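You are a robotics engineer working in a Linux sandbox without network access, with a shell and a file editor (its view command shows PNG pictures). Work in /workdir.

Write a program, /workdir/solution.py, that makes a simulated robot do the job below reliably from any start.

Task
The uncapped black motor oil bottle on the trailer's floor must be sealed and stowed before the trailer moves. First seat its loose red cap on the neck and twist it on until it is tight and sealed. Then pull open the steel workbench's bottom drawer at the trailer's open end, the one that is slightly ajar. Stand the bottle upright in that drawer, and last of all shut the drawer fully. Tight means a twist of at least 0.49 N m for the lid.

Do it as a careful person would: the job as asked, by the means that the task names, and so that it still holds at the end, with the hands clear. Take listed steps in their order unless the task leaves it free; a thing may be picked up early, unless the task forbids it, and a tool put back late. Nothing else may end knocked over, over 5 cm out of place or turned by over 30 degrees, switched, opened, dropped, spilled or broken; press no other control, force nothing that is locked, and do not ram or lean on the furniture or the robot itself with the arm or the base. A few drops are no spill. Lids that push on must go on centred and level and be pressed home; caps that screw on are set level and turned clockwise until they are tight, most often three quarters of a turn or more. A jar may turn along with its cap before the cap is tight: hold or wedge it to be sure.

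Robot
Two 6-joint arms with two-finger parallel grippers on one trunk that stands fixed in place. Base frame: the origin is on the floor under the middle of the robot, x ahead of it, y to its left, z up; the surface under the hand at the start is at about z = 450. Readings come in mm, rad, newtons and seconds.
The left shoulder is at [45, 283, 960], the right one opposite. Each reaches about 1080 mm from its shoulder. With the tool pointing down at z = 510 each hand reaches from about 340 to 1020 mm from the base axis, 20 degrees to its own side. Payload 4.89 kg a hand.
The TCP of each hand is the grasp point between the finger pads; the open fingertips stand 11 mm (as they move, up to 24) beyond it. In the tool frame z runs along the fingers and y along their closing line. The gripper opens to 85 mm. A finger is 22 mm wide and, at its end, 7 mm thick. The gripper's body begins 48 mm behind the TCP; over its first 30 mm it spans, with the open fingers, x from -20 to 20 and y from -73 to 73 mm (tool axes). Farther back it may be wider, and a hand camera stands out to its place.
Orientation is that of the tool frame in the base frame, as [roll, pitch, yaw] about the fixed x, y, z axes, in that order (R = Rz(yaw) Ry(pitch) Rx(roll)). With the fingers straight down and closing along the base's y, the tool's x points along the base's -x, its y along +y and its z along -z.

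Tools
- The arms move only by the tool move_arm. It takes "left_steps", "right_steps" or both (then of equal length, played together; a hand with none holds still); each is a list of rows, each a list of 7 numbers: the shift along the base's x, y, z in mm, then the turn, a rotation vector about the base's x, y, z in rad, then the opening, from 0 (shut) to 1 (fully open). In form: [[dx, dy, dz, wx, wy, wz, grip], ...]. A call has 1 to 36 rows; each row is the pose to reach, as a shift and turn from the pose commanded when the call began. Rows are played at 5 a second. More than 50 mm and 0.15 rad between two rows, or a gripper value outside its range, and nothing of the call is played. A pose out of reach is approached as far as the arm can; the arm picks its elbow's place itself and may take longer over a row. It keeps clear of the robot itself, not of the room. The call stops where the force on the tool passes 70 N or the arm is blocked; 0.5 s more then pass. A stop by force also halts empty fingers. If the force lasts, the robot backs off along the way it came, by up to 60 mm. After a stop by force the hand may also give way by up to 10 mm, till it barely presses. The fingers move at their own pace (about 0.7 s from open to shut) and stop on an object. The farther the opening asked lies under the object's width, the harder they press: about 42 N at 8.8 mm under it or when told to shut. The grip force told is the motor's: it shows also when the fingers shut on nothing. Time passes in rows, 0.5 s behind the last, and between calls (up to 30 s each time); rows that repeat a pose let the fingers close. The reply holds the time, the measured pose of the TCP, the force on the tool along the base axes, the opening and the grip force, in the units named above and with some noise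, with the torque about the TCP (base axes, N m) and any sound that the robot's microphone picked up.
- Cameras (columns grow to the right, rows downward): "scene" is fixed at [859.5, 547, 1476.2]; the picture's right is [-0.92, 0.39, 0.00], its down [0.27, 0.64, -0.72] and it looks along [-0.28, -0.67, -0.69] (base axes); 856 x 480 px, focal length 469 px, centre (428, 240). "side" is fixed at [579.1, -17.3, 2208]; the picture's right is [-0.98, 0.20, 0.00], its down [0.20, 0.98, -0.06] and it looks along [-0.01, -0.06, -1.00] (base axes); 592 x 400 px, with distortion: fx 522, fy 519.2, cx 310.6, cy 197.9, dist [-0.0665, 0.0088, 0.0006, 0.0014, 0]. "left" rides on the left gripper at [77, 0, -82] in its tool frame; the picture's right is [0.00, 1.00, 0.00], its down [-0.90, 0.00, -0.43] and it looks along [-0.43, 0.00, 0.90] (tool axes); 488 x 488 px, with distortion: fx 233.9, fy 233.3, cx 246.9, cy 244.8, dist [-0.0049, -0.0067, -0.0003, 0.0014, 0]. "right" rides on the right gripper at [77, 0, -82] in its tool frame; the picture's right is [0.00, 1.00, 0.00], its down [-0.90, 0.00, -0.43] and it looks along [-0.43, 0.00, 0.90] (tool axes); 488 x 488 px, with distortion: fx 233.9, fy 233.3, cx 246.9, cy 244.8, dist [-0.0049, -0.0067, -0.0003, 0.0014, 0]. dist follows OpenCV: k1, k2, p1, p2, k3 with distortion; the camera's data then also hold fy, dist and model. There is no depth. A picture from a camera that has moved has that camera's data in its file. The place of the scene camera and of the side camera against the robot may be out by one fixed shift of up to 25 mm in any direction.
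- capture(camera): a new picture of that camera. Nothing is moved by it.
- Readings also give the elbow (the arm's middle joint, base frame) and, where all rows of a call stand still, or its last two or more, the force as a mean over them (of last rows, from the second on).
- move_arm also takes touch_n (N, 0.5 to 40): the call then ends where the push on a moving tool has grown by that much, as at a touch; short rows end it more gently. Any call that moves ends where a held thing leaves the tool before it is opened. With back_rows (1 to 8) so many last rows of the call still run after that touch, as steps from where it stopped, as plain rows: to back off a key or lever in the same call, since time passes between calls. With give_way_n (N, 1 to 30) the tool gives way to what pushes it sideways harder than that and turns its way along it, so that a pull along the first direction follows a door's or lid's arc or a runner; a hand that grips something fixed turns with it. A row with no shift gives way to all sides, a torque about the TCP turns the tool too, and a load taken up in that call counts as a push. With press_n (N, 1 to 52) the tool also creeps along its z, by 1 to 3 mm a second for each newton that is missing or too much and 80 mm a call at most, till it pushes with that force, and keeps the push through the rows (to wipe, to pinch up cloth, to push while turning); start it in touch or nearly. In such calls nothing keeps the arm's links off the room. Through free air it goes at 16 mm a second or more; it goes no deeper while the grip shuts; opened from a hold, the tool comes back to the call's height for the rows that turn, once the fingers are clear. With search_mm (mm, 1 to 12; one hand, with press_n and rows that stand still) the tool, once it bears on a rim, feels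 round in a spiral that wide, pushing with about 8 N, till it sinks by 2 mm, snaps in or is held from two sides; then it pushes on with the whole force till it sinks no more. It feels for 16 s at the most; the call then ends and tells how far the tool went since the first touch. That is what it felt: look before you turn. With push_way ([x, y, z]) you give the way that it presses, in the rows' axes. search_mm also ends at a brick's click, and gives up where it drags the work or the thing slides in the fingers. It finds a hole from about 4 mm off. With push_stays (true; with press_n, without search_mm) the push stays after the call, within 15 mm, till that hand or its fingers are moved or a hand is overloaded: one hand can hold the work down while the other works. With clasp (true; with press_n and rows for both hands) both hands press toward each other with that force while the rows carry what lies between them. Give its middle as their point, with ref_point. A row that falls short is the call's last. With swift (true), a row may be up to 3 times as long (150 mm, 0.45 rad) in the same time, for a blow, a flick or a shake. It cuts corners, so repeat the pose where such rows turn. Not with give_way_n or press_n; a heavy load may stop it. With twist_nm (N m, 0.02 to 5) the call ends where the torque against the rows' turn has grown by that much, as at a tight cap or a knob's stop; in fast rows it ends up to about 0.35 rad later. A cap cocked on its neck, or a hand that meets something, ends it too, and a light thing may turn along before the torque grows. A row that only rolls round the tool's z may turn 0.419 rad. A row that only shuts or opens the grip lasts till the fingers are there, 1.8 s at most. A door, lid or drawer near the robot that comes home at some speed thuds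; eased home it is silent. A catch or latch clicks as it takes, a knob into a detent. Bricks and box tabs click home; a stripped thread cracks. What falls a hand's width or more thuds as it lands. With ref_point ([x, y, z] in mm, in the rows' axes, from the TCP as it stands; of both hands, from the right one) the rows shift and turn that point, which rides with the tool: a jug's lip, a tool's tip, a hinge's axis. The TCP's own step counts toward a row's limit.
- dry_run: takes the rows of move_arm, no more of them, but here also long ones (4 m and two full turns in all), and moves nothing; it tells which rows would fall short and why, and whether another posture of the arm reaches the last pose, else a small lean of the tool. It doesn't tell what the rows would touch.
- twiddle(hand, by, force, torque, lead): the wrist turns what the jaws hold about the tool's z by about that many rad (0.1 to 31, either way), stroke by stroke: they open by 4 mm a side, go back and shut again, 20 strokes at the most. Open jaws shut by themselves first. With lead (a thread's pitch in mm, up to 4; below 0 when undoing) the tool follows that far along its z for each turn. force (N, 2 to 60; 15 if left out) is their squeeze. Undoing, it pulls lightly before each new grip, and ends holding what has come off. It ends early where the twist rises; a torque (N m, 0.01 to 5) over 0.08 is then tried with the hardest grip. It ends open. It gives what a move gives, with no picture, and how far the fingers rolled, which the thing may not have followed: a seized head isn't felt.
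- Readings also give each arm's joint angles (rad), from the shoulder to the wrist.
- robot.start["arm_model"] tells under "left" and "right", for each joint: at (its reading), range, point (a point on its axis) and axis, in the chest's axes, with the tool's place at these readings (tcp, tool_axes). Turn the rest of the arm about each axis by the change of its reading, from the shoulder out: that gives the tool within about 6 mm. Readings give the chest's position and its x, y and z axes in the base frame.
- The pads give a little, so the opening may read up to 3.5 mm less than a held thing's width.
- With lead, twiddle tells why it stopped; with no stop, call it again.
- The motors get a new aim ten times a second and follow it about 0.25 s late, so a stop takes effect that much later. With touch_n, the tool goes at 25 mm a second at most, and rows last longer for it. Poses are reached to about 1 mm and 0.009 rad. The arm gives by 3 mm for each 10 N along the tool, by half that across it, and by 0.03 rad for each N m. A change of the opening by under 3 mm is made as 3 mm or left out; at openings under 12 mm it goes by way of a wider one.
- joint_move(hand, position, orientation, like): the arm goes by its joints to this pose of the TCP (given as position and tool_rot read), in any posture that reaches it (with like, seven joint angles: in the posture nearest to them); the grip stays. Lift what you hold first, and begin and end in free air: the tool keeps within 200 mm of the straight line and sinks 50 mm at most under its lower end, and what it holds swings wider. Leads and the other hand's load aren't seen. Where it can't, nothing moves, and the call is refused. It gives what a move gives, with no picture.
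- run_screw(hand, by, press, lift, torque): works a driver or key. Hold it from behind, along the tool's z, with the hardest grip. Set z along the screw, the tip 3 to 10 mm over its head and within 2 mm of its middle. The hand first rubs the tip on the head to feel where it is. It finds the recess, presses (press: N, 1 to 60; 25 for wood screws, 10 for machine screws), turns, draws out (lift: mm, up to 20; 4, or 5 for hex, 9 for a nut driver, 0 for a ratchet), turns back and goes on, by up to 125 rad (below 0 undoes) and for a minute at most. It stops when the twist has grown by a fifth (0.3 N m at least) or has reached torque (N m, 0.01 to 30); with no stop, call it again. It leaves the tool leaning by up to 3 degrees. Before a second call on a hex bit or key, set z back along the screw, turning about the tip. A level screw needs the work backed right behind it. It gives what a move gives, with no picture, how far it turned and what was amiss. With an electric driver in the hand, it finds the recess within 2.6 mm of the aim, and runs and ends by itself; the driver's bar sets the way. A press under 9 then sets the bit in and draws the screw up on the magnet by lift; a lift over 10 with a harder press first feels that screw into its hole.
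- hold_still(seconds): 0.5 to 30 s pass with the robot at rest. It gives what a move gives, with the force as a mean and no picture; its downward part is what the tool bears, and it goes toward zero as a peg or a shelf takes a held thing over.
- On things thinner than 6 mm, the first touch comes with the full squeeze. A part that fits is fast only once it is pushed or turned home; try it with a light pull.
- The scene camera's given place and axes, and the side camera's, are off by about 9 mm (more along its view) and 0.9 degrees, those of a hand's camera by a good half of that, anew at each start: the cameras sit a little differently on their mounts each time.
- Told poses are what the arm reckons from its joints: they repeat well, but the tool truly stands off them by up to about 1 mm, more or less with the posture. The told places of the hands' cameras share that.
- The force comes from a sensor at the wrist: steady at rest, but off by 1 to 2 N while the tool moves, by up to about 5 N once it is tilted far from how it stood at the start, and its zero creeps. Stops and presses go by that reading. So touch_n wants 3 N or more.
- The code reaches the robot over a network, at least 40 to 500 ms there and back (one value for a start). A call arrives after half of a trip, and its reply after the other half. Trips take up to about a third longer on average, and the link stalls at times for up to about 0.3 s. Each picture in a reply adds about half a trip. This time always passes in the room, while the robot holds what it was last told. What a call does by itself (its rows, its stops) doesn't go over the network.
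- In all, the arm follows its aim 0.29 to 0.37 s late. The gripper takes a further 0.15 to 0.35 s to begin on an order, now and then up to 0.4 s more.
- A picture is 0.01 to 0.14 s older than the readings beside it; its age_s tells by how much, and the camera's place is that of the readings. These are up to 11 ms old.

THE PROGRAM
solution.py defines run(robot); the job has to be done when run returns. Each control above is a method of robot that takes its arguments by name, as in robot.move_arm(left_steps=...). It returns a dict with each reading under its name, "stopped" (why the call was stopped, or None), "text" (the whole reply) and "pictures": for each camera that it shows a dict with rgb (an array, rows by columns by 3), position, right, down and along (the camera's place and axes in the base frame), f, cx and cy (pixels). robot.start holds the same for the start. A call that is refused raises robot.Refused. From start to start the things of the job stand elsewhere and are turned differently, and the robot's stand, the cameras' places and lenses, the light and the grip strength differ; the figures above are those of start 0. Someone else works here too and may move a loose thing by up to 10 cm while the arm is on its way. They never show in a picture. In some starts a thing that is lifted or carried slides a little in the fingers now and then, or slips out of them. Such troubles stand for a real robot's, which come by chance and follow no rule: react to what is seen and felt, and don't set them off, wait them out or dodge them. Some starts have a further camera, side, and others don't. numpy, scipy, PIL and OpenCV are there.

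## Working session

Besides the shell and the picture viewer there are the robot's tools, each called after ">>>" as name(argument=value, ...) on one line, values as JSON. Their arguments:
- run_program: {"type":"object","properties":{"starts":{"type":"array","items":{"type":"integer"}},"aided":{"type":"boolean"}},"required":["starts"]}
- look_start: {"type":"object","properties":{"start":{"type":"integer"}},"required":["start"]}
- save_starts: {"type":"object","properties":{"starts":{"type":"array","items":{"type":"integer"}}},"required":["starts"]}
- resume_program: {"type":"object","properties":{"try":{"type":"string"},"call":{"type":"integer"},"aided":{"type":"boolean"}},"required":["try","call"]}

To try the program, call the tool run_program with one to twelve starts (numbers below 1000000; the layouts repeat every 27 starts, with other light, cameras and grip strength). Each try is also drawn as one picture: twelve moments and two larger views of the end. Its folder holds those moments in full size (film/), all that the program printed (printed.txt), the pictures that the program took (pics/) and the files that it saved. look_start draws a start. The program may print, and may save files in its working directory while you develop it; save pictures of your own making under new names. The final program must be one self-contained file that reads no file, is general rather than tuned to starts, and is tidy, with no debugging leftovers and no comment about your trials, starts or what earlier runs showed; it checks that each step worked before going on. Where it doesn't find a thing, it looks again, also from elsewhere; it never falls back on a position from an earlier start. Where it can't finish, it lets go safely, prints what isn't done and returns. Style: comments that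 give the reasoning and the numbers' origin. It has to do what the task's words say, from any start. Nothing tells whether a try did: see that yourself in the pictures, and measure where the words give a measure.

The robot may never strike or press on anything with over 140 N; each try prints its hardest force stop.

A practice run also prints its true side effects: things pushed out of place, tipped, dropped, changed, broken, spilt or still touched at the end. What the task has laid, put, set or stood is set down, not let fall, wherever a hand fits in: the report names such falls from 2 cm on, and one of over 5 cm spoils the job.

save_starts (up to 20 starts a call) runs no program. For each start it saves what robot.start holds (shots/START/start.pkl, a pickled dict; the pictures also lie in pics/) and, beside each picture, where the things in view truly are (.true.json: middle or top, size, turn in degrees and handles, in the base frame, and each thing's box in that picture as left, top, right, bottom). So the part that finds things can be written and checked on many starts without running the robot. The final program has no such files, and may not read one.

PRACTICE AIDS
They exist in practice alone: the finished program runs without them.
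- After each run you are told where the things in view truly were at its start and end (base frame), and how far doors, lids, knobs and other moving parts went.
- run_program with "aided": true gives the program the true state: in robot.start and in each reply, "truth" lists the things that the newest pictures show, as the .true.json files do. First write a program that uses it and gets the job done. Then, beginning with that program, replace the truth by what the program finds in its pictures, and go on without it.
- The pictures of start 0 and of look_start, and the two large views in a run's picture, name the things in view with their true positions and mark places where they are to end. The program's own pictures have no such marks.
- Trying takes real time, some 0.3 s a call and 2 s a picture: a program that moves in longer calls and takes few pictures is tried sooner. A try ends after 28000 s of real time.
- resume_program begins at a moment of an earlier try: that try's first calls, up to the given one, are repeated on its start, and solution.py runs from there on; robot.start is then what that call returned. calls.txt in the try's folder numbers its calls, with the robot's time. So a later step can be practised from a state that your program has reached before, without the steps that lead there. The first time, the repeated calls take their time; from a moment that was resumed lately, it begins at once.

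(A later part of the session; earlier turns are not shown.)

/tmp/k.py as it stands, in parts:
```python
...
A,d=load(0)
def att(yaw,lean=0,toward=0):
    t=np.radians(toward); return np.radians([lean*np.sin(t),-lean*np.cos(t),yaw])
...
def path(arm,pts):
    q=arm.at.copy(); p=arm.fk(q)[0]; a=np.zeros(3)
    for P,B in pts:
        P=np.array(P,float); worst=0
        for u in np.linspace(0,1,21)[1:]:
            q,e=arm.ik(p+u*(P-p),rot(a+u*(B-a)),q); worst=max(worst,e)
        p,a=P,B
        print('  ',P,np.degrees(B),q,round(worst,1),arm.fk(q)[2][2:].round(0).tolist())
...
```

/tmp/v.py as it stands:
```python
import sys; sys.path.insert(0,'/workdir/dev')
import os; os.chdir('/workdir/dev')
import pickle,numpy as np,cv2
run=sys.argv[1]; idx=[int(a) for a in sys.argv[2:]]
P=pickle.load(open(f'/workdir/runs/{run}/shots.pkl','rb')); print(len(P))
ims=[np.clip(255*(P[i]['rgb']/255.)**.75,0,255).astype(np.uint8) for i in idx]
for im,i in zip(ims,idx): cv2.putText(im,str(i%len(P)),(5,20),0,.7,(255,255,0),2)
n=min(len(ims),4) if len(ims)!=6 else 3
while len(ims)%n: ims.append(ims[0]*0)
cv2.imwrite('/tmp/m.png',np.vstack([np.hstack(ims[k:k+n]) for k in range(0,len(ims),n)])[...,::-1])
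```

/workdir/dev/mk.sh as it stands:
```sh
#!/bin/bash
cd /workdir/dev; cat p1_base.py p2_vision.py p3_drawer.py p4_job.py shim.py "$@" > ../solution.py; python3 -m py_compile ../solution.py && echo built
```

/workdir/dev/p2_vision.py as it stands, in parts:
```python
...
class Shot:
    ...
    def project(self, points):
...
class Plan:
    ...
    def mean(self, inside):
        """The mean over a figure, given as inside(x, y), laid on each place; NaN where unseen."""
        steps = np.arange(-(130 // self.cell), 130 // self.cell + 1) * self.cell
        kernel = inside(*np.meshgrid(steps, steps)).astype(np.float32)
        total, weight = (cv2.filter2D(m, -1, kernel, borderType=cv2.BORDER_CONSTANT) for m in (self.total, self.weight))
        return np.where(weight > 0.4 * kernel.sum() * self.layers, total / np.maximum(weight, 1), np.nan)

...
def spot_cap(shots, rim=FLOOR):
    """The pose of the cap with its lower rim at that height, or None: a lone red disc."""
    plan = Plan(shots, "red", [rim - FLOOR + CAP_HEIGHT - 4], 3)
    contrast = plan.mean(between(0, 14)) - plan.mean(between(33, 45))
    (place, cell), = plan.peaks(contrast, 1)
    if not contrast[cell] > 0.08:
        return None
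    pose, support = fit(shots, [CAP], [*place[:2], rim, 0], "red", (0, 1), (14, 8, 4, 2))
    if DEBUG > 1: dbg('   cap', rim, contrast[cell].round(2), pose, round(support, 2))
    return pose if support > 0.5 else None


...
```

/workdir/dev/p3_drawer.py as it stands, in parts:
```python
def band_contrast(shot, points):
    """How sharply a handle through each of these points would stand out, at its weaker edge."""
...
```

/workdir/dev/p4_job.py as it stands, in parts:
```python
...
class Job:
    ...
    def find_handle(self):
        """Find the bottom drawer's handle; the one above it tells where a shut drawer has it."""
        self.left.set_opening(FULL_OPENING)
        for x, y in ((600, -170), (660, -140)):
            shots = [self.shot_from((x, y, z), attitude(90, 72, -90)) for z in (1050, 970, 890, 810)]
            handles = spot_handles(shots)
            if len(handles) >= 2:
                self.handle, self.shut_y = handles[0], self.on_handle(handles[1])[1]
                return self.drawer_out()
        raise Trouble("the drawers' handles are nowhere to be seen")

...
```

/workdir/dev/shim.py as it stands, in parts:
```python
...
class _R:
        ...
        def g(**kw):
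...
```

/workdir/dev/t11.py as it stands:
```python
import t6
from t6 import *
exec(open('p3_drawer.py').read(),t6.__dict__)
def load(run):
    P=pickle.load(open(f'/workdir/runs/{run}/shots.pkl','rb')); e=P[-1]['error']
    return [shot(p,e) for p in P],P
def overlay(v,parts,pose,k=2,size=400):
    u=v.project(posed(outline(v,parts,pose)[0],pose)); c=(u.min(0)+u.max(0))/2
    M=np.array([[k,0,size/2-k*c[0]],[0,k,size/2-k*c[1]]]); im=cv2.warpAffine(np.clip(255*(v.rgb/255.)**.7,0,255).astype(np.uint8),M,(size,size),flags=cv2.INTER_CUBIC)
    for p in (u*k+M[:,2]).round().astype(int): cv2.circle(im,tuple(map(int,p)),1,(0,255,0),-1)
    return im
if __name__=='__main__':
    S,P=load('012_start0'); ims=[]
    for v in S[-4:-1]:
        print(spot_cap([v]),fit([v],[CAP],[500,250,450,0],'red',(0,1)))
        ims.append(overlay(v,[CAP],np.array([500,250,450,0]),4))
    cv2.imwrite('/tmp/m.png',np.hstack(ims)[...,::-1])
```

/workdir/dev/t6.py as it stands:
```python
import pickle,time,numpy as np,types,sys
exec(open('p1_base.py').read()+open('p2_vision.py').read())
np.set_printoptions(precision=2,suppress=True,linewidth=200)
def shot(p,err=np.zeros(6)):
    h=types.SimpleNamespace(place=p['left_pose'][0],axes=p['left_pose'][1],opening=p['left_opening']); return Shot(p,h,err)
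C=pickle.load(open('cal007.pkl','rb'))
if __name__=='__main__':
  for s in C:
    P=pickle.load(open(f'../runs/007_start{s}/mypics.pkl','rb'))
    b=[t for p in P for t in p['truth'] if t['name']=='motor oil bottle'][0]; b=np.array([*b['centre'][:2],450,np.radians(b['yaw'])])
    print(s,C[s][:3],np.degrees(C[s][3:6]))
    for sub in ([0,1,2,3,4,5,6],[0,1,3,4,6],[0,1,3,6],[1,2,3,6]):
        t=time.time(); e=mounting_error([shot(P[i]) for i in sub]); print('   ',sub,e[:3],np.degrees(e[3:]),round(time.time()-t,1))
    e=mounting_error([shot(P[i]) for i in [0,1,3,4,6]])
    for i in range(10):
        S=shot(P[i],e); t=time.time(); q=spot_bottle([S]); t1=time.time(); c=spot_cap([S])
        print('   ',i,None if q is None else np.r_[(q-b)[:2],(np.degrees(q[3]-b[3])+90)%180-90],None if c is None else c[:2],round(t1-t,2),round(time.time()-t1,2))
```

```bash
cd /workdir/dev; sed -n 13,52p ../runs/016_start13/log.txt | cut -c1-200; python3 /tmp/v.py 016_start13 5 6 7 8
```

```text
13 t=26.2 cap_bottle>place_bottle>hover>shot_from>travel>move left n=15 {} p=[696.7, 56.5, 728.0] F=[0.4, 0.5, -0.6] T=[-0.07, 0.04, -0.01] o=85.2 q6=-0.52  
   shot 5
15 t=27.7 cap_bottle>place_bottle>move left n=1 {} p=[698.0, 56.2, 728.2] F=[0.4, 0.4, -0.2] T=[-0.06, 0.05, 0.0] o=85.2 q6=-0.534  
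16 t=30.9 cap_bottle>place_bottle>grasp>feel left n=12 {'touch_n': 5} p=[698.0, 56.3, 671.7] F=[0.7, 0.3, -0.4] T=[-0.03, 0.09, 0.01] o=85.2 q6=-0.534  
17 t=33.2 cap_bottle>place_bottle>grasp>set_opening left n=3 {} p=[698.1, 56.4, 672.0] F=[1.3, 1.0, 0.0] T=[-0.12, 0.18, 0.01] o=33.6 q6=-0.536  
18 t=35.0 cap_bottle>place_bottle>carry>move left n=5 {} p=[698.1, 55.8, 681.1] F=[-0.1, 0.2, -8.4] T=[-0.05, -0.05, -0.03] o=33.6 q6=-0.536  
19 t=41.3 cap_bottle>place_bottle>carry>move left n=28 {} p=[590.2, 75.4, 681.0] F=[0.9, 0.0, -9.1] T=[0.03, 0.13, -0.01] o=33.2 q6=1.147  
20 t=43.7 cap_bottle>place_bottle>feel left n=12 {'touch_n': 5.22} p=[590.3, 75.2, 672.9] F=[0.7, 0.4, -8.1] T=[-0.07, 0.08, 0.03] o=33.2 q6=1.145 stopped in row 9 (left hand): the force on the tool c
21 t=45.7 cap_bottle>place_bottle>release>set_opening left n=3 {} p=[590.4, 75.2, 673.1] F=[0.4, 0.0, -0.5] T=[0.01, 0.06, 0.01] o=55.6 q6=1.145  
22 t=47.2 cap_bottle>place_bottle>release>move left n=4 {} p=[590.1, 75.3, 733.4] F=[0.6, 0.1, -1.3] T=[-0.02, 0.09, -0.03] o=55.6 q6=1.145  
23 t=49.2 cap_bottle>place_bottle>set_opening left n=3 {} p=[590.2, 75.3, 733.5] F=[0.9, 0.0, -1.1] T=[-0.02, 0.13, -0.03] o=85.2 q6=1.145  
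24 t=50.1 cap_bottle>place_bottle>hover>shot_from>travel>move left n=1 {} p=[589.7, 74.7, 727.1] F=[0.6, -0.1, 0.3] T=[0.02, 0.08, 0.02] o=85.2 q6=1.152  
   shot 6
26 t=51.9 cap_bottle>place_bottle>hover>shot_from>travel>move left n=1 {} p=[599.0, 66.7, 728.2] F=[0.7, 0.5, -1.4] T=[-0.09, 0.09, 0.0] o=85.2 q6=1.145  
   shot 7
28 t=53.8 cap_bottle>place_bottle>move left n=1 {} p=[598.9, 66.8, 728.1] F=[0.6, 0.4, -1.7] T=[-0.07, 0.06, 0.0] o=85.2 q6=1.141  
29 t=57.0 cap_bottle>place_bottle>grasp>feel left n=12 {'touch_n': 5} p=[598.8, 67.3, 671.7] F=[0.3, 0.4, -0.1] T=[-0.06, 0.04, 0.01] o=85.2 q6=1.141  
30 t=59.1 cap_bottle>place_bottle>grasp>set_opening left n=3 {} p=[598.8, 67.3, 671.9] F=[0.2, 0.8, 0.4] T=[-0.12, 0.08, 0.02] o=33.6 q6=1.141  
31 t=60.9 cap_bottle>place_bottle>carry>move left n=5 {} p=[598.4, 67.0, 679.8] F=[-0.6, 0.4, -9.4] T=[-0.04, -0.04, -0.01] o=33.2 q6=1.141  
32 t=62.0 cap_bottle>place_bottle>carry>move left n=2 {} p=[590.0, 74.9, 681.0] F=[0.5, -0.1, -9.4] T=[0.01, 0.06, -0.01] o=33.2 q6=1.15  
33 t=64.4 cap_bottle>place_bottle>feel left n=12 {'touch_n': 5.22} p=[590.0, 75.1, 672.9] F=[0.5, 0.3, -8.4] T=[-0.05, 0.04, 0.02] o=33.2 q6=1.15 stopped in row 9 (left hand): the force on the tool ch
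34 t=66.2 cap_bottle>place_bottle>release>set_opening left n=3 {} p=[590.0, 75.1, 672.9] F=[0.2, 0.5, -0.7] T=[-0.09, 0.02, 0.0] o=55.6 q6=1.15  
35 t=67.7 cap_bottle>place_bottle>release>move left n=4 {} p=[590.3, 74.7, 732.7] F=[0.5, 0.6, -1.6] T=[-0.1, 0.06, -0.03] o=55.6 q6=1.15  
36 t=69.7 cap_bottle>place_bottle>set_opening left n=3 {} p=[590.2, 74.7, 732.6] F=[1.0, 0.4, -1.3] T=[-0.05, 0.13, -0.02] o=85.2 q6=1.154  
37 t=70.6 cap_bottle>place_bottle>hover>shot_from>travel>move left n=1 {} p=[589.9, 75.4, 727.6] F=[0.8, 0.4, -0.6] T=[-0.06, 0.08, 0.0] o=85.2 q6=1.15  
   shot 8
39 t=73.4 cap_bottle>hold_bottle>move right n=6 {} p=[399.5, -150.2, 900.5] F=[-0.3, -0.3, 0.6] T=[0.06, -0.05, 0.0] o=85.2 q6=0.358  
40 t=76.2 cap_bottle>hold_bottle>move right n=10 {} p=[498.1, -17.1, 744.6] F=[-1.0, 0.5, -0.9] T=[-0.03, -0.19, -0.07] o=85.2 q6=-0.3  
41 t=78.1 cap_bottle>hold_bottle>move right n=6 {} p=[512.6, -3.4, 544.9] F=[-1.2, 0.8, -1.6] T=[0.02, -0.23, -0.14] o=85.2 q6=-0.199  
42 t=82.0 cap_bottle>hold_bottle>feel right n=16 {'touch_n': 5} p=[568.8, 53.6, 544.5] F=[-0.9, 1.1, -1.7] T=[0.01, -0.21, -0.15] o=85.2 q6=-0.161  
43 t=84.6 cap_bottle>hold_bottle>set_opening right n=3 {} p=[568.7, 53.3, 544.7] F=[-1.6, 1.8, -2.3] T=[0.31, -0.29, -0.18] o=54.8 q6=-0.161  
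44 t=87.4 cap_bottle>find_neck>shot_from>travel>move left n=10 {} p=[590.4, 74.9, 728.1] F=[0.1, -0.4, -0.5] T=[0.06, 0.02, 0.0] o=85.2 q6=2.461  
   shot 9
46 t=91.7 cap_bottle>find_neck>shot_from>travel>move left n=17 {} p=[589.4, 74.5, 728.4] F=[0.6, 0.5, -1.1] T=[-0.07, 0.1, -0.02] o=85.2 q6=0.133  
47 t=93.7 cap_bottle>find_neck>shot_from>travel>move left n=6 {} p=[590.2, 73.8, 728.5] F=[-0.1, 0.4, -0.5] T=[-0.06, -0.01, 0.0] o=85.2 q6=-0.684  
   shot 10
   # neck [589.37  74.75 450.     0.8 ] 0.6982248520710059 [(array([589.34,  74.41, 450.  ,   0.8 ]), 0.5595238095238095), (array([589.43,  74.83, 450.  ,   0.8 ]), 0.7976190476190477)] before [589.9 
49 t=95.7 cap_bottle>take_cap>hover>shot_from>travel>move left n=5 {} p=[498.5, 250.9, 727.2] F=[1.2, -0.2, -0.6] T=[0.04, 0.15, 0.0] o=85.2 q6=-1.494  
   shot 11
51 t=96.9 cap_bottle>take_cap>hover>shot_from>travel>move left n=1 {} p=[499.2, 250.7, 728.4] F=[0.8, -0.5, -0.9] T=[0.07, 0.11, -0.02] o=85.2 q6=-1.491  
45
```

View /tmp/m.png

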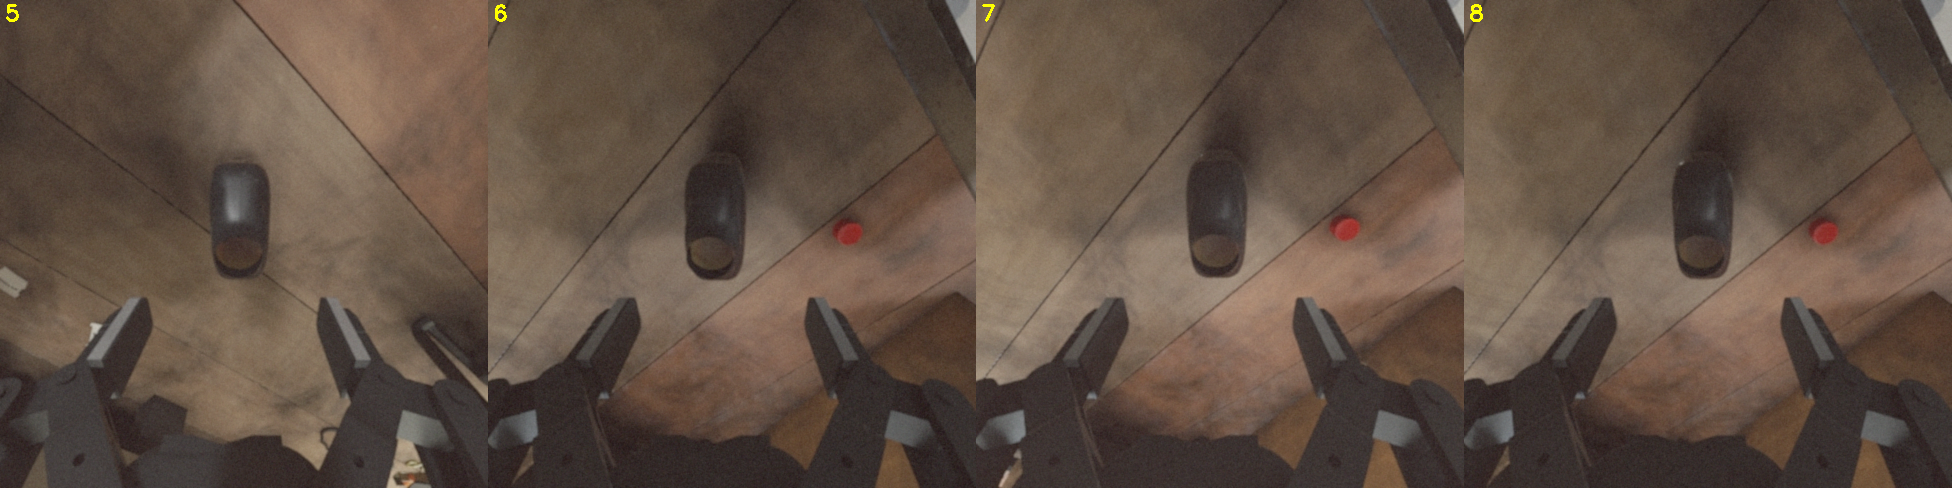

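```bash
cd /workdir/dev; sed -n 52,60p ../runs/016_start13/log.txt | cut -c1-200; cat > t14.py <<'E'
import glob,sys
import t6
from t6 import *
t6.DEBUG=2; t6.dbg=lambda *a: REP.append(a[2:])
REP=[]
for run in sorted(sum([glob.glob(f'/workdir/runs/{a}*') for a in sys.argv[1:]],[])):
    P=pickle.load(open(f'{run}/shots.pkl','rb')); e=P[-1]['error']; out=[]
    for i,p in enumerate(P):
        if p['left_pose'][0][2]<525 and p['left_opening']>80:
            REP.clear(); spot_cap([shot(p,e)]); out.append((i,REP[0][1][:2].round(1).tolist(),REP[0][2],round(float(REP[0][0]),2)) if REP else (i,None))
    print(run.split('/')[-1],out)
E
python3 t14.py 015 016; python3 /tmp/v.py 016_start13 11 12 13 23
```

```text
51 t=96.9 cap_bottle>take_cap>hover>shot_from>travel>move left n=1 {} p=[499.2, 250.7, 728.4] F=[0.8, -0.5, -0.9] T=[0.07, 0.11, -0.02] o=85.2 q6=-1.491  
52 t=98.8 cap_bottle>take_cap>hover>shot_from>travel>move left n=6 {} p=[497.3, 249.0, 519.6] F=[0.6, 0.2, -0.1] T=[-0.02, 0.09, 0.02] o=85.2 q6=-1.487  
   shot 12
   shot 13
56 t=100.8 let_go>set_opening left n=3 {} p=[497.2, 249.1, 519.8] F=[0.5, 0.2, -0.4] T=[-0.01, 0.09, 0.02] o=85.2 q6=-1.487  
57 t=103.8 let_go>move left n=11 {} p=[497.2, 250.1, 950.3] F=[0.5, -0.4, -1.1] T=[0.06, 0.05, -0.02] o=85.2 q6=-1.489  
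58 t=105.7 let_go>park_right>set_opening right n=3 {} p=[568.5, 53.3, 544.7] F=[-1.3, 1.1, -2.4] T=[0.06, -0.33, -0.21] o=85.2 q6=-0.162  
59 t=107.7 let_go>park_right>move right n=6 {} p=[512.0, -3.5, 544.9] F=[-0.8, 1.8, -2.2] T=[0.02, -0.26, -0.23] o=85.2 q6=-0.199  
60 t=109.6 let_go>park_right>move right n=6 {} p=[497.3, -17.8, 745.2] F=[-0.1, 0.1, -1.3] T=[0.04, -0.08, -0.01] o=85.2 q6=-0.3  
015_start0 [(10, [500.1, 249.4], 0.68, 0.23), (11, [499.3, 250.0], 0.89, 0.37)]
015_start1 [(10, [501.2, 249.7], 0.68, 0.21), (11, [499.7, 249.5], 0.9, 0.34)]
016_start10 [(10, [501.1, 249.6], 0.72, 0.22), (11, [499.4, 249.1], 0.96, 0.38)]
016_start11 [(10, [501.1, 250.2], 0.72, 0.24), (11, [499.3, 250.2], 0.94, 0.36)]
016_start12 [(10, [501.9, 248.2], 0.56, 0.23), (11, [499.7, 250.6], 0.92, 0.35)]
016_start13 [(12, [499.9, 248.7], 0.5, 0.24), (13, [500.3, 248.5], 0.57, 0.24), (23, [499.6, 248.8], 0.54, 0.24), (24, [499.6, 250.3], 0.89, 0.39)]
016_start2 [(10, [500.8, 249.0], 0.67, 0.22), (11, [499.9, 249.5], 0.97, 0.36)]
016_start3 [(10, [500.3, 250.3], 0.66, 0.21), (11, [499.2, 249.5], 0.96, 0.39)]
016_start4 [(10, [501.3, 249.2], 0.74, 0.24), (11, [500.6, 250.2], 0.96, 0.37)]
016_start5 [(10, [500.2, 249.4], 0.72, 0.24), (11, [499.5, 250.1], 0.92, 0.35)]
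016_start6 [(10, [500.2, 248.7], 0.64, 0.21), (11, [499.5, 250.0], 0.95, 0.36)]
016_start7 [(10, [500.3, 249.4], 0.72, 0.23), (11, [499.3, 249.4], 1.0, 0.37)]
016_start8 [(10, [501.3, 249.6], 0.7, 0.21), (11, [500.1, 249.3], 0.91, 0.36)]
016_start9 [(10, [501.3, 250.0], 0.62, 0.23), (11, [499.9, 249.9], 0.96, 0.38)]
45
```

View /tmp/m.png

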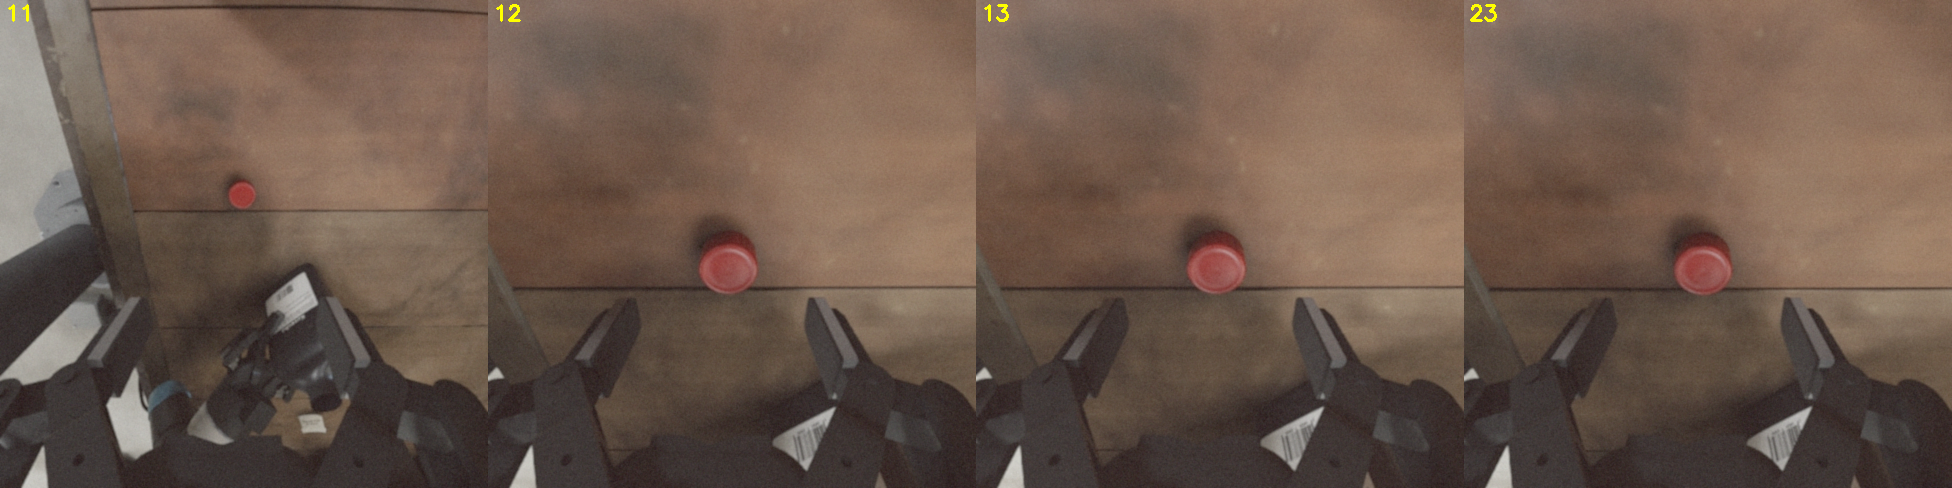

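```bash
cd /workdir/dev; cat > t15.py <<'E'
from t11 import *
t6.DEBUG=0
for run in ('016_start2','016_start3','016_start4','016_start13'):
    S,P=load(run); i=[i for i,p in enumerate(P) if p['left_pose'][1][1,2]<-.9][0]
    for y,z in ((-408.5,987),(-369.7,836.5)):
        pts=np.array([[x,y,z] for x in np.linspace(560,660,5)])
        print(run,z,[(t6.band_contrast(s,pts)[0].mean().round(2).item(),int(t6.band_contrast(s,pts)[1].sum()),int(s.project(pts)[2,1])) for s in S[i:i+4]],S[i].focal)
E
python3 t15.py; cat /tmp/k.py | head -40
```

```text
016_start2 987 [(0.5199999809265137, 5, 180), (0.6100000143051147, 5, 114), (-0.17000000178813934, 0, 6), (0.0, 0, -146)] [233.9 233.3]
016_start2 836.5 [(0.550000011920929, 5, 275), (0.6200000047683716, 5, 241), (0.6800000071525574, 5, 187), (0.6800000071525574, 5, 114)] [233.9 233.3]
016_start3 987 [(0.5400000214576721, 5, 182), (0.5600000023841858, 5, 120), (0.5199999809265137, 5, 26), (0.0, 0, -117)] [233.9 233.3]
016_start3 836.5 [(0.7099999785423279, 5, 273), (0.7099999785423279, 5, 239), (0.6499999761581421, 5, 191), (0.5299999713897705, 5, 120)] [233.9 233.3]
016_start4 987 [(0.5400000214576721, 5, 185), (0.5799999833106995, 5, 127), (0.5099999904632568, 5, 34), (-0.009999999776482582, 0, -96)] [233.9 233.3]
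016_start4 836.5 [(0.6399999856948853, 5, 274), (0.6000000238418579, 5, 242), (0.5799999833106995, 5, 194), (0.6200000047683716, 5, 128)] [233.9 233.3]
016_start13 987 [(0.3799999952316284, 5, 186), (0.4099999964237213, 5, 125), (0.5299999713897705, 5, 34), (-0.009999999776482582, 0, -106)] [233.9 233.3]
016_start13 836.5 [(0.6200000047683716, 5, 276), (0.6200000047683716, 5, 242), (0.6800000071525574, 5, 196), (0.6100000143051147, 5, 126)] [233.9 233.3]
import sys; sys.path.insert(0,'/workdir/dev')
from kin import *
np.set_printoptions(precision=2,suppress=True,linewidth=200)
A,d=load(0)
def att(yaw,lean=0,toward=0):
    t=np.radians(toward); return np.radians([lean*np.sin(t),-lean*np.cos(t),yaw])
def rot(a): return (Rot.from_rotvec([a[0],a[1],0])*Rot.from_rotvec([0,0,a[2]])).as_matrix()@np.diag([-1.,1,-1])
def path(arm,pts):
    q=arm.at.copy(); p=arm.fk(q)[0]; a=np.zeros(3)
    for P,B in pts:
        P=np.array(P,float); worst=0
        for u in np.linspace(0,1,21)[1:]:
            q,e=arm.ik(p+u*(P-p),rot(a+u*(B-a)),q); worst=max(worst,e)
        p,a=P,B
        print('  ',P,np.degrees(B),q,round(worst,1),arm.fk(q)[2][2:].round(0).tolist())
if __name__=='__main__':
  L=A['left']
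  for yaw,tw in ((130,-50),(110,-70),(-50,-50),(-30,-30)):
    for tgt in ((555,-290),(680,-290),(555,-210),(800,-260)):
        B=att(yaw,25,tw); print(yaw,tw,tgt)
        path(L,[((580,60,672),B),((*tgt,1110),B),((*tgt,832),B)])
  for P in ((335,-195,1115),(280,-230,1100),(250,-300,1100),(280,-230,900),(200,-450,1100),(100,-560,1100)):
    path(A['right'],[(P,att(0))])
  for s in ((580,60),(540,20),(700,20),(720,160),(560,160),(520,220)):
    g=np.array([s[0]-21,s[1]-21,545]); print(s)
    path(A['right'],[((400,-150,900),att(0)),(g+[-71,-71,200],att(45,30,45)),(g-[57,57,0],att(45,62,45)),(g,att(45,62,45))])
```

```bash
cd /workdir/dev; cat > /tmp/k2.py <<'E'
exec(open('/tmp/k.py').read().split("if __name__")[0])
L=A['left']; B=att(90,72,-90)
for x,y in ((600,-170),(660,-140)):
  path(L,[((590,75,745),att(120)),((590,75,745),att(-140)),((590,75,900),att(-140)),((x,y,1130),B),((x,y,1050),B),((x,y,810),B)])
E
python3 /tmp/k2.py; python3 - <<'E'
import pickle,numpy as np,glob
for s in (0,1,2,3,4,13,27,54,1000):
    d=pickle.load(open(f'/workdir/shots/{s}/start.pkl','rb')); p=d['pictures']['left']
    print(s,np.round(np.array(p['position'])-d['left_position'],1),np.round(p['along'],2),p['f'],p['rgb'].shape,list(d['pictures']),d['chest position'],d['left_position'])
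E
```

```text
   [590.  75. 745.] [  0.   0. 120.] [0.36 0.68 1.77 2.45 1.57 2.46] 0.0 [[309.0, 318.0, 1289.0], [542.0, 229.0, 987.0], [497.0, 111.0, 987.0], [590.0, 75.0, 887.0]]
   [590.  75. 745.] [   0.    0. -140.] [ 0.36  0.68  1.77  2.45  1.57 -2.08] 0.0 [[308.0, 318.0, 1289.0], [542.0, 229.0, 987.0], [497.0, 111.0, 987.0], [590.0, 75.0, 887.0]]
   [590.  75. 900.] [   0.    0. -140.] [ 0.36  0.44  1.67  2.11  1.57 -2.08] 0.1 [[228.0, 349.0, 1344.0], [542.0, 229.0, 1142.0], [496.0, 111.0, 1142.0], [590.0, 75.0, 1042.0]]
   [ 600. -170. 1130.] [-72.  -0.  90.] [0.38 0.56 1.52 2.93 0.49 2.48] 0.1 [[268.0, 330.0, 1320.0], [586.0, 203.0, 1130.0], [539.0, 85.0, 1130.0], [600.0, -35.0, 1174.0]]
   [ 600. -170. 1050.] [-72.  -0.  90.] [0.38 0.67 1.58 3.1  0.49 2.48] 0.0 [[301.0, 316.0, 1294.0], [586.0, 203.0, 1050.0], [539.0, 85.0, 1050.0], [600.0, -35.0, 1094.0]]
   [ 600. -170.  810.] [-72.  -0.  90.] [0.38 1.1  1.53 3.49 0.49 2.48] 0.1 [[409.0, 273.0, 1153.0], [586.0, 203.0, 810.0], [539.0, 85.0, 810.0], [600.0, -35.0, 854.0]]
   [590.  75. 745.] [  0.   0. 120.] [0.36 0.68 1.77 2.45 1.57 2.46] 0.0 [[309.0, 318.0, 1289.0], [542.0, 229.0, 987.0], [497.0, 111.0, 987.0], [590.0, 75.0, 887.0]]
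   [590.  75. 745.] [   0.    0. -140.] [ 0.36  0.68  1.77  2.45  1.57 -2.08] 0.0 [[308.0, 318.0, 1289.0], [542.0, 229.0, 987.0], [497.0, 111.0, 987.0], [590.0, 75.0, 887.0]]
   [590.  75. 900.] [   0.    0. -140.] [ 0.36  0.44  1.67  2.11  1.57 -2.08] 0.1 [[228.0, 349.0, 1344.0], [542.0, 229.0, 1142.0], [496.0, 111.0, 1142.0], [590.0, 75.0, 1042.0]]
   [ 660. -140. 1130.] [-72.  -0.  90.] [0.31 0.61 1.41 2.77 0.43 2.37] 0.1 [[292.0, 340.0, 1307.0], [628.0, 233.0, 1137.0], [590.0, 112.0, 1137.0], [660.0, -5.0, 1174.0]]
   [ 660. -140. 1050.] [-72.  -0.  90.] [0.31 0.71 1.47 2.93 0.43 2.37] 0.0 [[322.0, 330.0, 1282.0], [628.0, 233.0, 1057.0], [590.0, 112.0, 1057.0], [660.0, -5.0, 1094.0]]
   [ 660. -140.  810.] [-72.  -0.  90.] [0.31 1.12 1.44 3.31 0.43 2.37] 0.1 [[423.0, 298.0, 1145.0], [628.0, 233.0, 817.0], [590.0, 112.0, 817.0], [660.0, -5.0, 854.0]]
0 [-76.3   0.   81.6] [ 0.43 -0.   -0.9 ] 233.9 (488, 488, 3) ['scene', 'right', 'left', 'side'] [0.1, 0.1, 960.0] [645.2, 220.7, 1036.8]
1 [-76.5  -0.3  81.6] [ 0.43 -0.   -0.9 ] 233.9 (488, 488, 3) ['scene', 'right', 'left', 'side'] [0.1, -0.0, 959.9] [539.4, 152.2, 1129.7]
2 [-77.4  -0.5  81.7] [ 0.43 -0.   -0.9 ] 233.9 (488, 488, 3) ['scene', 'right', 'left'] [0.1, 0.0, 959.9] [583.4, 210.0, 1049.7]
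3 [-76.9   0.5  81.9] [ 0.43 -0.   -0.9 ] 233.9 (488, 488, 3) ['scene', 'right', 'left'] [-0.1, 0.0, 960.1] [617.0, 200.3, 1057.6]
4 [-76.5   0.4  81.4] [ 0.43 -0.   -0.9 ] 233.9 (488, 488, 3) ['scene', 'right', 'left', 'side'] [0.1, -0.0, 960.0] [626.5, 172.6, 1049.4]
13 [-76.5  -0.2  81.7] [ 0.43 -0.   -0.9 ] 233.9 (488, 488, 3) ['scene', 'right', 'left', 'side'] [0.1, -0.1, 959.9] [534.1, 168.2, 1125.1]
27 [-77.2   0.   81.8] [ 0.43  0.   -0.9 ] 233.9 (488, 488, 3) ['scene', 'right', 'left'] [-0.1, 0.1, 959.8] [529.9, 181.9, 1118.6]
54 [-77.5   0.3  81.5] [ 0.43  0.   -0.9 ] 233.9 (488, 488, 3) ['scene', 'right', 'left'] [-0.1, 0.1, 960.1] [567.0, 235.8, 1037.3]
1000 [-76.7  -0.1  81.5] [ 0.43  0.   -0.9 ] 233.9 (488, 488, 3) ['scene', 'right', 'left', 'side'] [-0.0, -0.1, 960.1] [549.6, 110.1, 1103.9]
```

```bash
cd /workdir/dev; python3 - <<'E'
import pickle,numpy as np,glob
r=np.sqrt(np.linspace(0,3,100))
for f in sorted(glob.glob('/workdir/shots/*/start.pkl'),key=lambda s:int(s.split('/')[-2])):
    p=pickle.load(open(f,'rb'))['pictures']['left']; k=p['dist']; g=r*(1+k[0]*r**2+k[1]*r**4+k[4]*r**6)
    print(f.split('/')[-2],np.round(k[:2],3),round(p['cx']),round(p['cy']),'max',g.max().round(2),'end',g[-1].round(2),int(p['rgb'].mean()),end=' | ')
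E
```

```text
0 [-0.005 -0.007] 247 245 max 1.6 end 1.6 65 | 1 [-0.005 -0.007] 247 245 max 1.6 end 1.6 61 | 2 [-0.005 -0.007] 247 245 max 1.6 end 1.6 66 | 3 [-0.005 -0.007] 247 245 max 1.6 end 1.6 76 | 4 [-0.005 -0.007] 247 245 max 1.6 end 1.6 70 | 5 [-0.005 -0.007] 247 245 max 1.6 end 1.6 67 | 6 [-0.005 -0.007] 247 245 max 1.6 end 1.6 73 | 7 [-0.005 -0.007] 247 245 max 1.6 end 1.6 73 | 8 [-0.005 -0.007] 247 245 max 1.6 end 1.6 72 | 9 [-0.005 -0.007] 247 245 max 1.6 end 1.6 79 | 10 [-0.005 -0.007] 247 245 max 1.6 end 1.6 68 | 11 [-0.005 -0.007] 247 245 max 1.6 end 1.6 76 | 12 [-0.005 -0.007] 247 245 max 1.6 end 1.6 76 | 13 [-0.005 -0.007] 247 245 max 1.6 end 1.6 61 | 14 [-0.005 -0.007] 247 245 max 1.6 end 1.6 89 | 15 [-0.005 -0.007] 247 245 max 1.6 end 1.6 69 | 16 [-0.005 -0.007] 247 245 max 1.6 end 1.6 75 | 17 [-0.005 -0.007] 247 245 max 1.6 end 1.6 71 | 18 [-0.005 -0.007] 247 245 max 1.6 end 1.6 77 | 19 [-0.005 -0.007] 247 245 max 1.6 end 1.6 59 | 20 [-0.005 -0.007] 247 245 max 1.6 end 1.6 81 | 21 [-0.005 -0.007] 247 245 max 1.6 end 1.6 64 | 22 [-0.005 -0.007] 247 245 max 1.6 end 1.6 73 | 23 [-0.005 -0.007] 247 245 max 1.6 end 1.6 96 | 24 [-0.005 -0.007] 247 245 max 1.6 end 1.6 74 | 25 [-0.005 -0.007] 247 245 max 1.6 end 1.6 68 | 26 [-0.005 -0.007] 247 245 max 1.6 end 1.6 63 | 27 [-0.005 -0.007] 247 245 max 1.6 end 1.6 75 | 28 [-0.005 -0.007] 247 245 max 1.6 end 1.6 67 | 54 [-0.005 -0.007] 247 245 max 1.6 end 1.6 67 | 1000 [-0.005 -0.007] 247 245 max 1.6 end 1.6 70 | 
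```

```bash
cd /workdir/dev; python3 - <<'E'
import pickle,glob,numpy as np
np.set_printoptions(precision=1,suppress=True)
for d in sorted(glob.glob('/workdir/runs/016*')):
    e=pickle.load(open(d+'/shots.pkl','rb'))[-1]['error']; print(d[-7:],e[:3],np.degrees(e[3:]),end=' | ')
s=open('p4_job.py').read()
s=s.replace('for z in (1050, 970, 890, 810)]','for z in (1130, 1050, 970, 890, 810)]')
open('p4_job.py','w').write(s)
s=open('p2_vision.py').read()
s=s.replace('return pose if support > 0.5 else None','return pose if support > 0.3 else None')
open('p2_vision.py','w').write(s)
E
./mk.sh
```

```text
start10 [-0.5 -1.3  0.7] [-0.6  0.2 -0.2] | start11 [ 5.1 -1.5  1.3] [ 0.2  0.2 -0.6] | start12 [-0.4  2.2  0.8] [0.2 0.3 0.1] | start13 [ 6.7 -3.3 -2.8] [-0.2  0.1  0.1] | _start2 [-0.6 -0.  15.3] [-0.3 -0.1 -0. ] | _start3 [-2.3  0.9  0.7] [-0.1  0.1 -0.2] | _start4 [ 0.2  0.7 -7.7] [ 0.4 -0.3  0.1] | _start5 [ 3.  -3.2  1.7] [0.2 0.4 0.2] | _start6 [-5.4  1.2 -8. ] [ 0.2 -0.  -0.1] | _start7 [-0.6 -0.7 -6.6] [0.  0.2 0.5] | _start8 [-1.6 -1.   4.8] [-0.2 -0.2 -0.1] | _start9 [ 0.7  8.5 -1.7] [-0.4  0.4  0.4] | built
```

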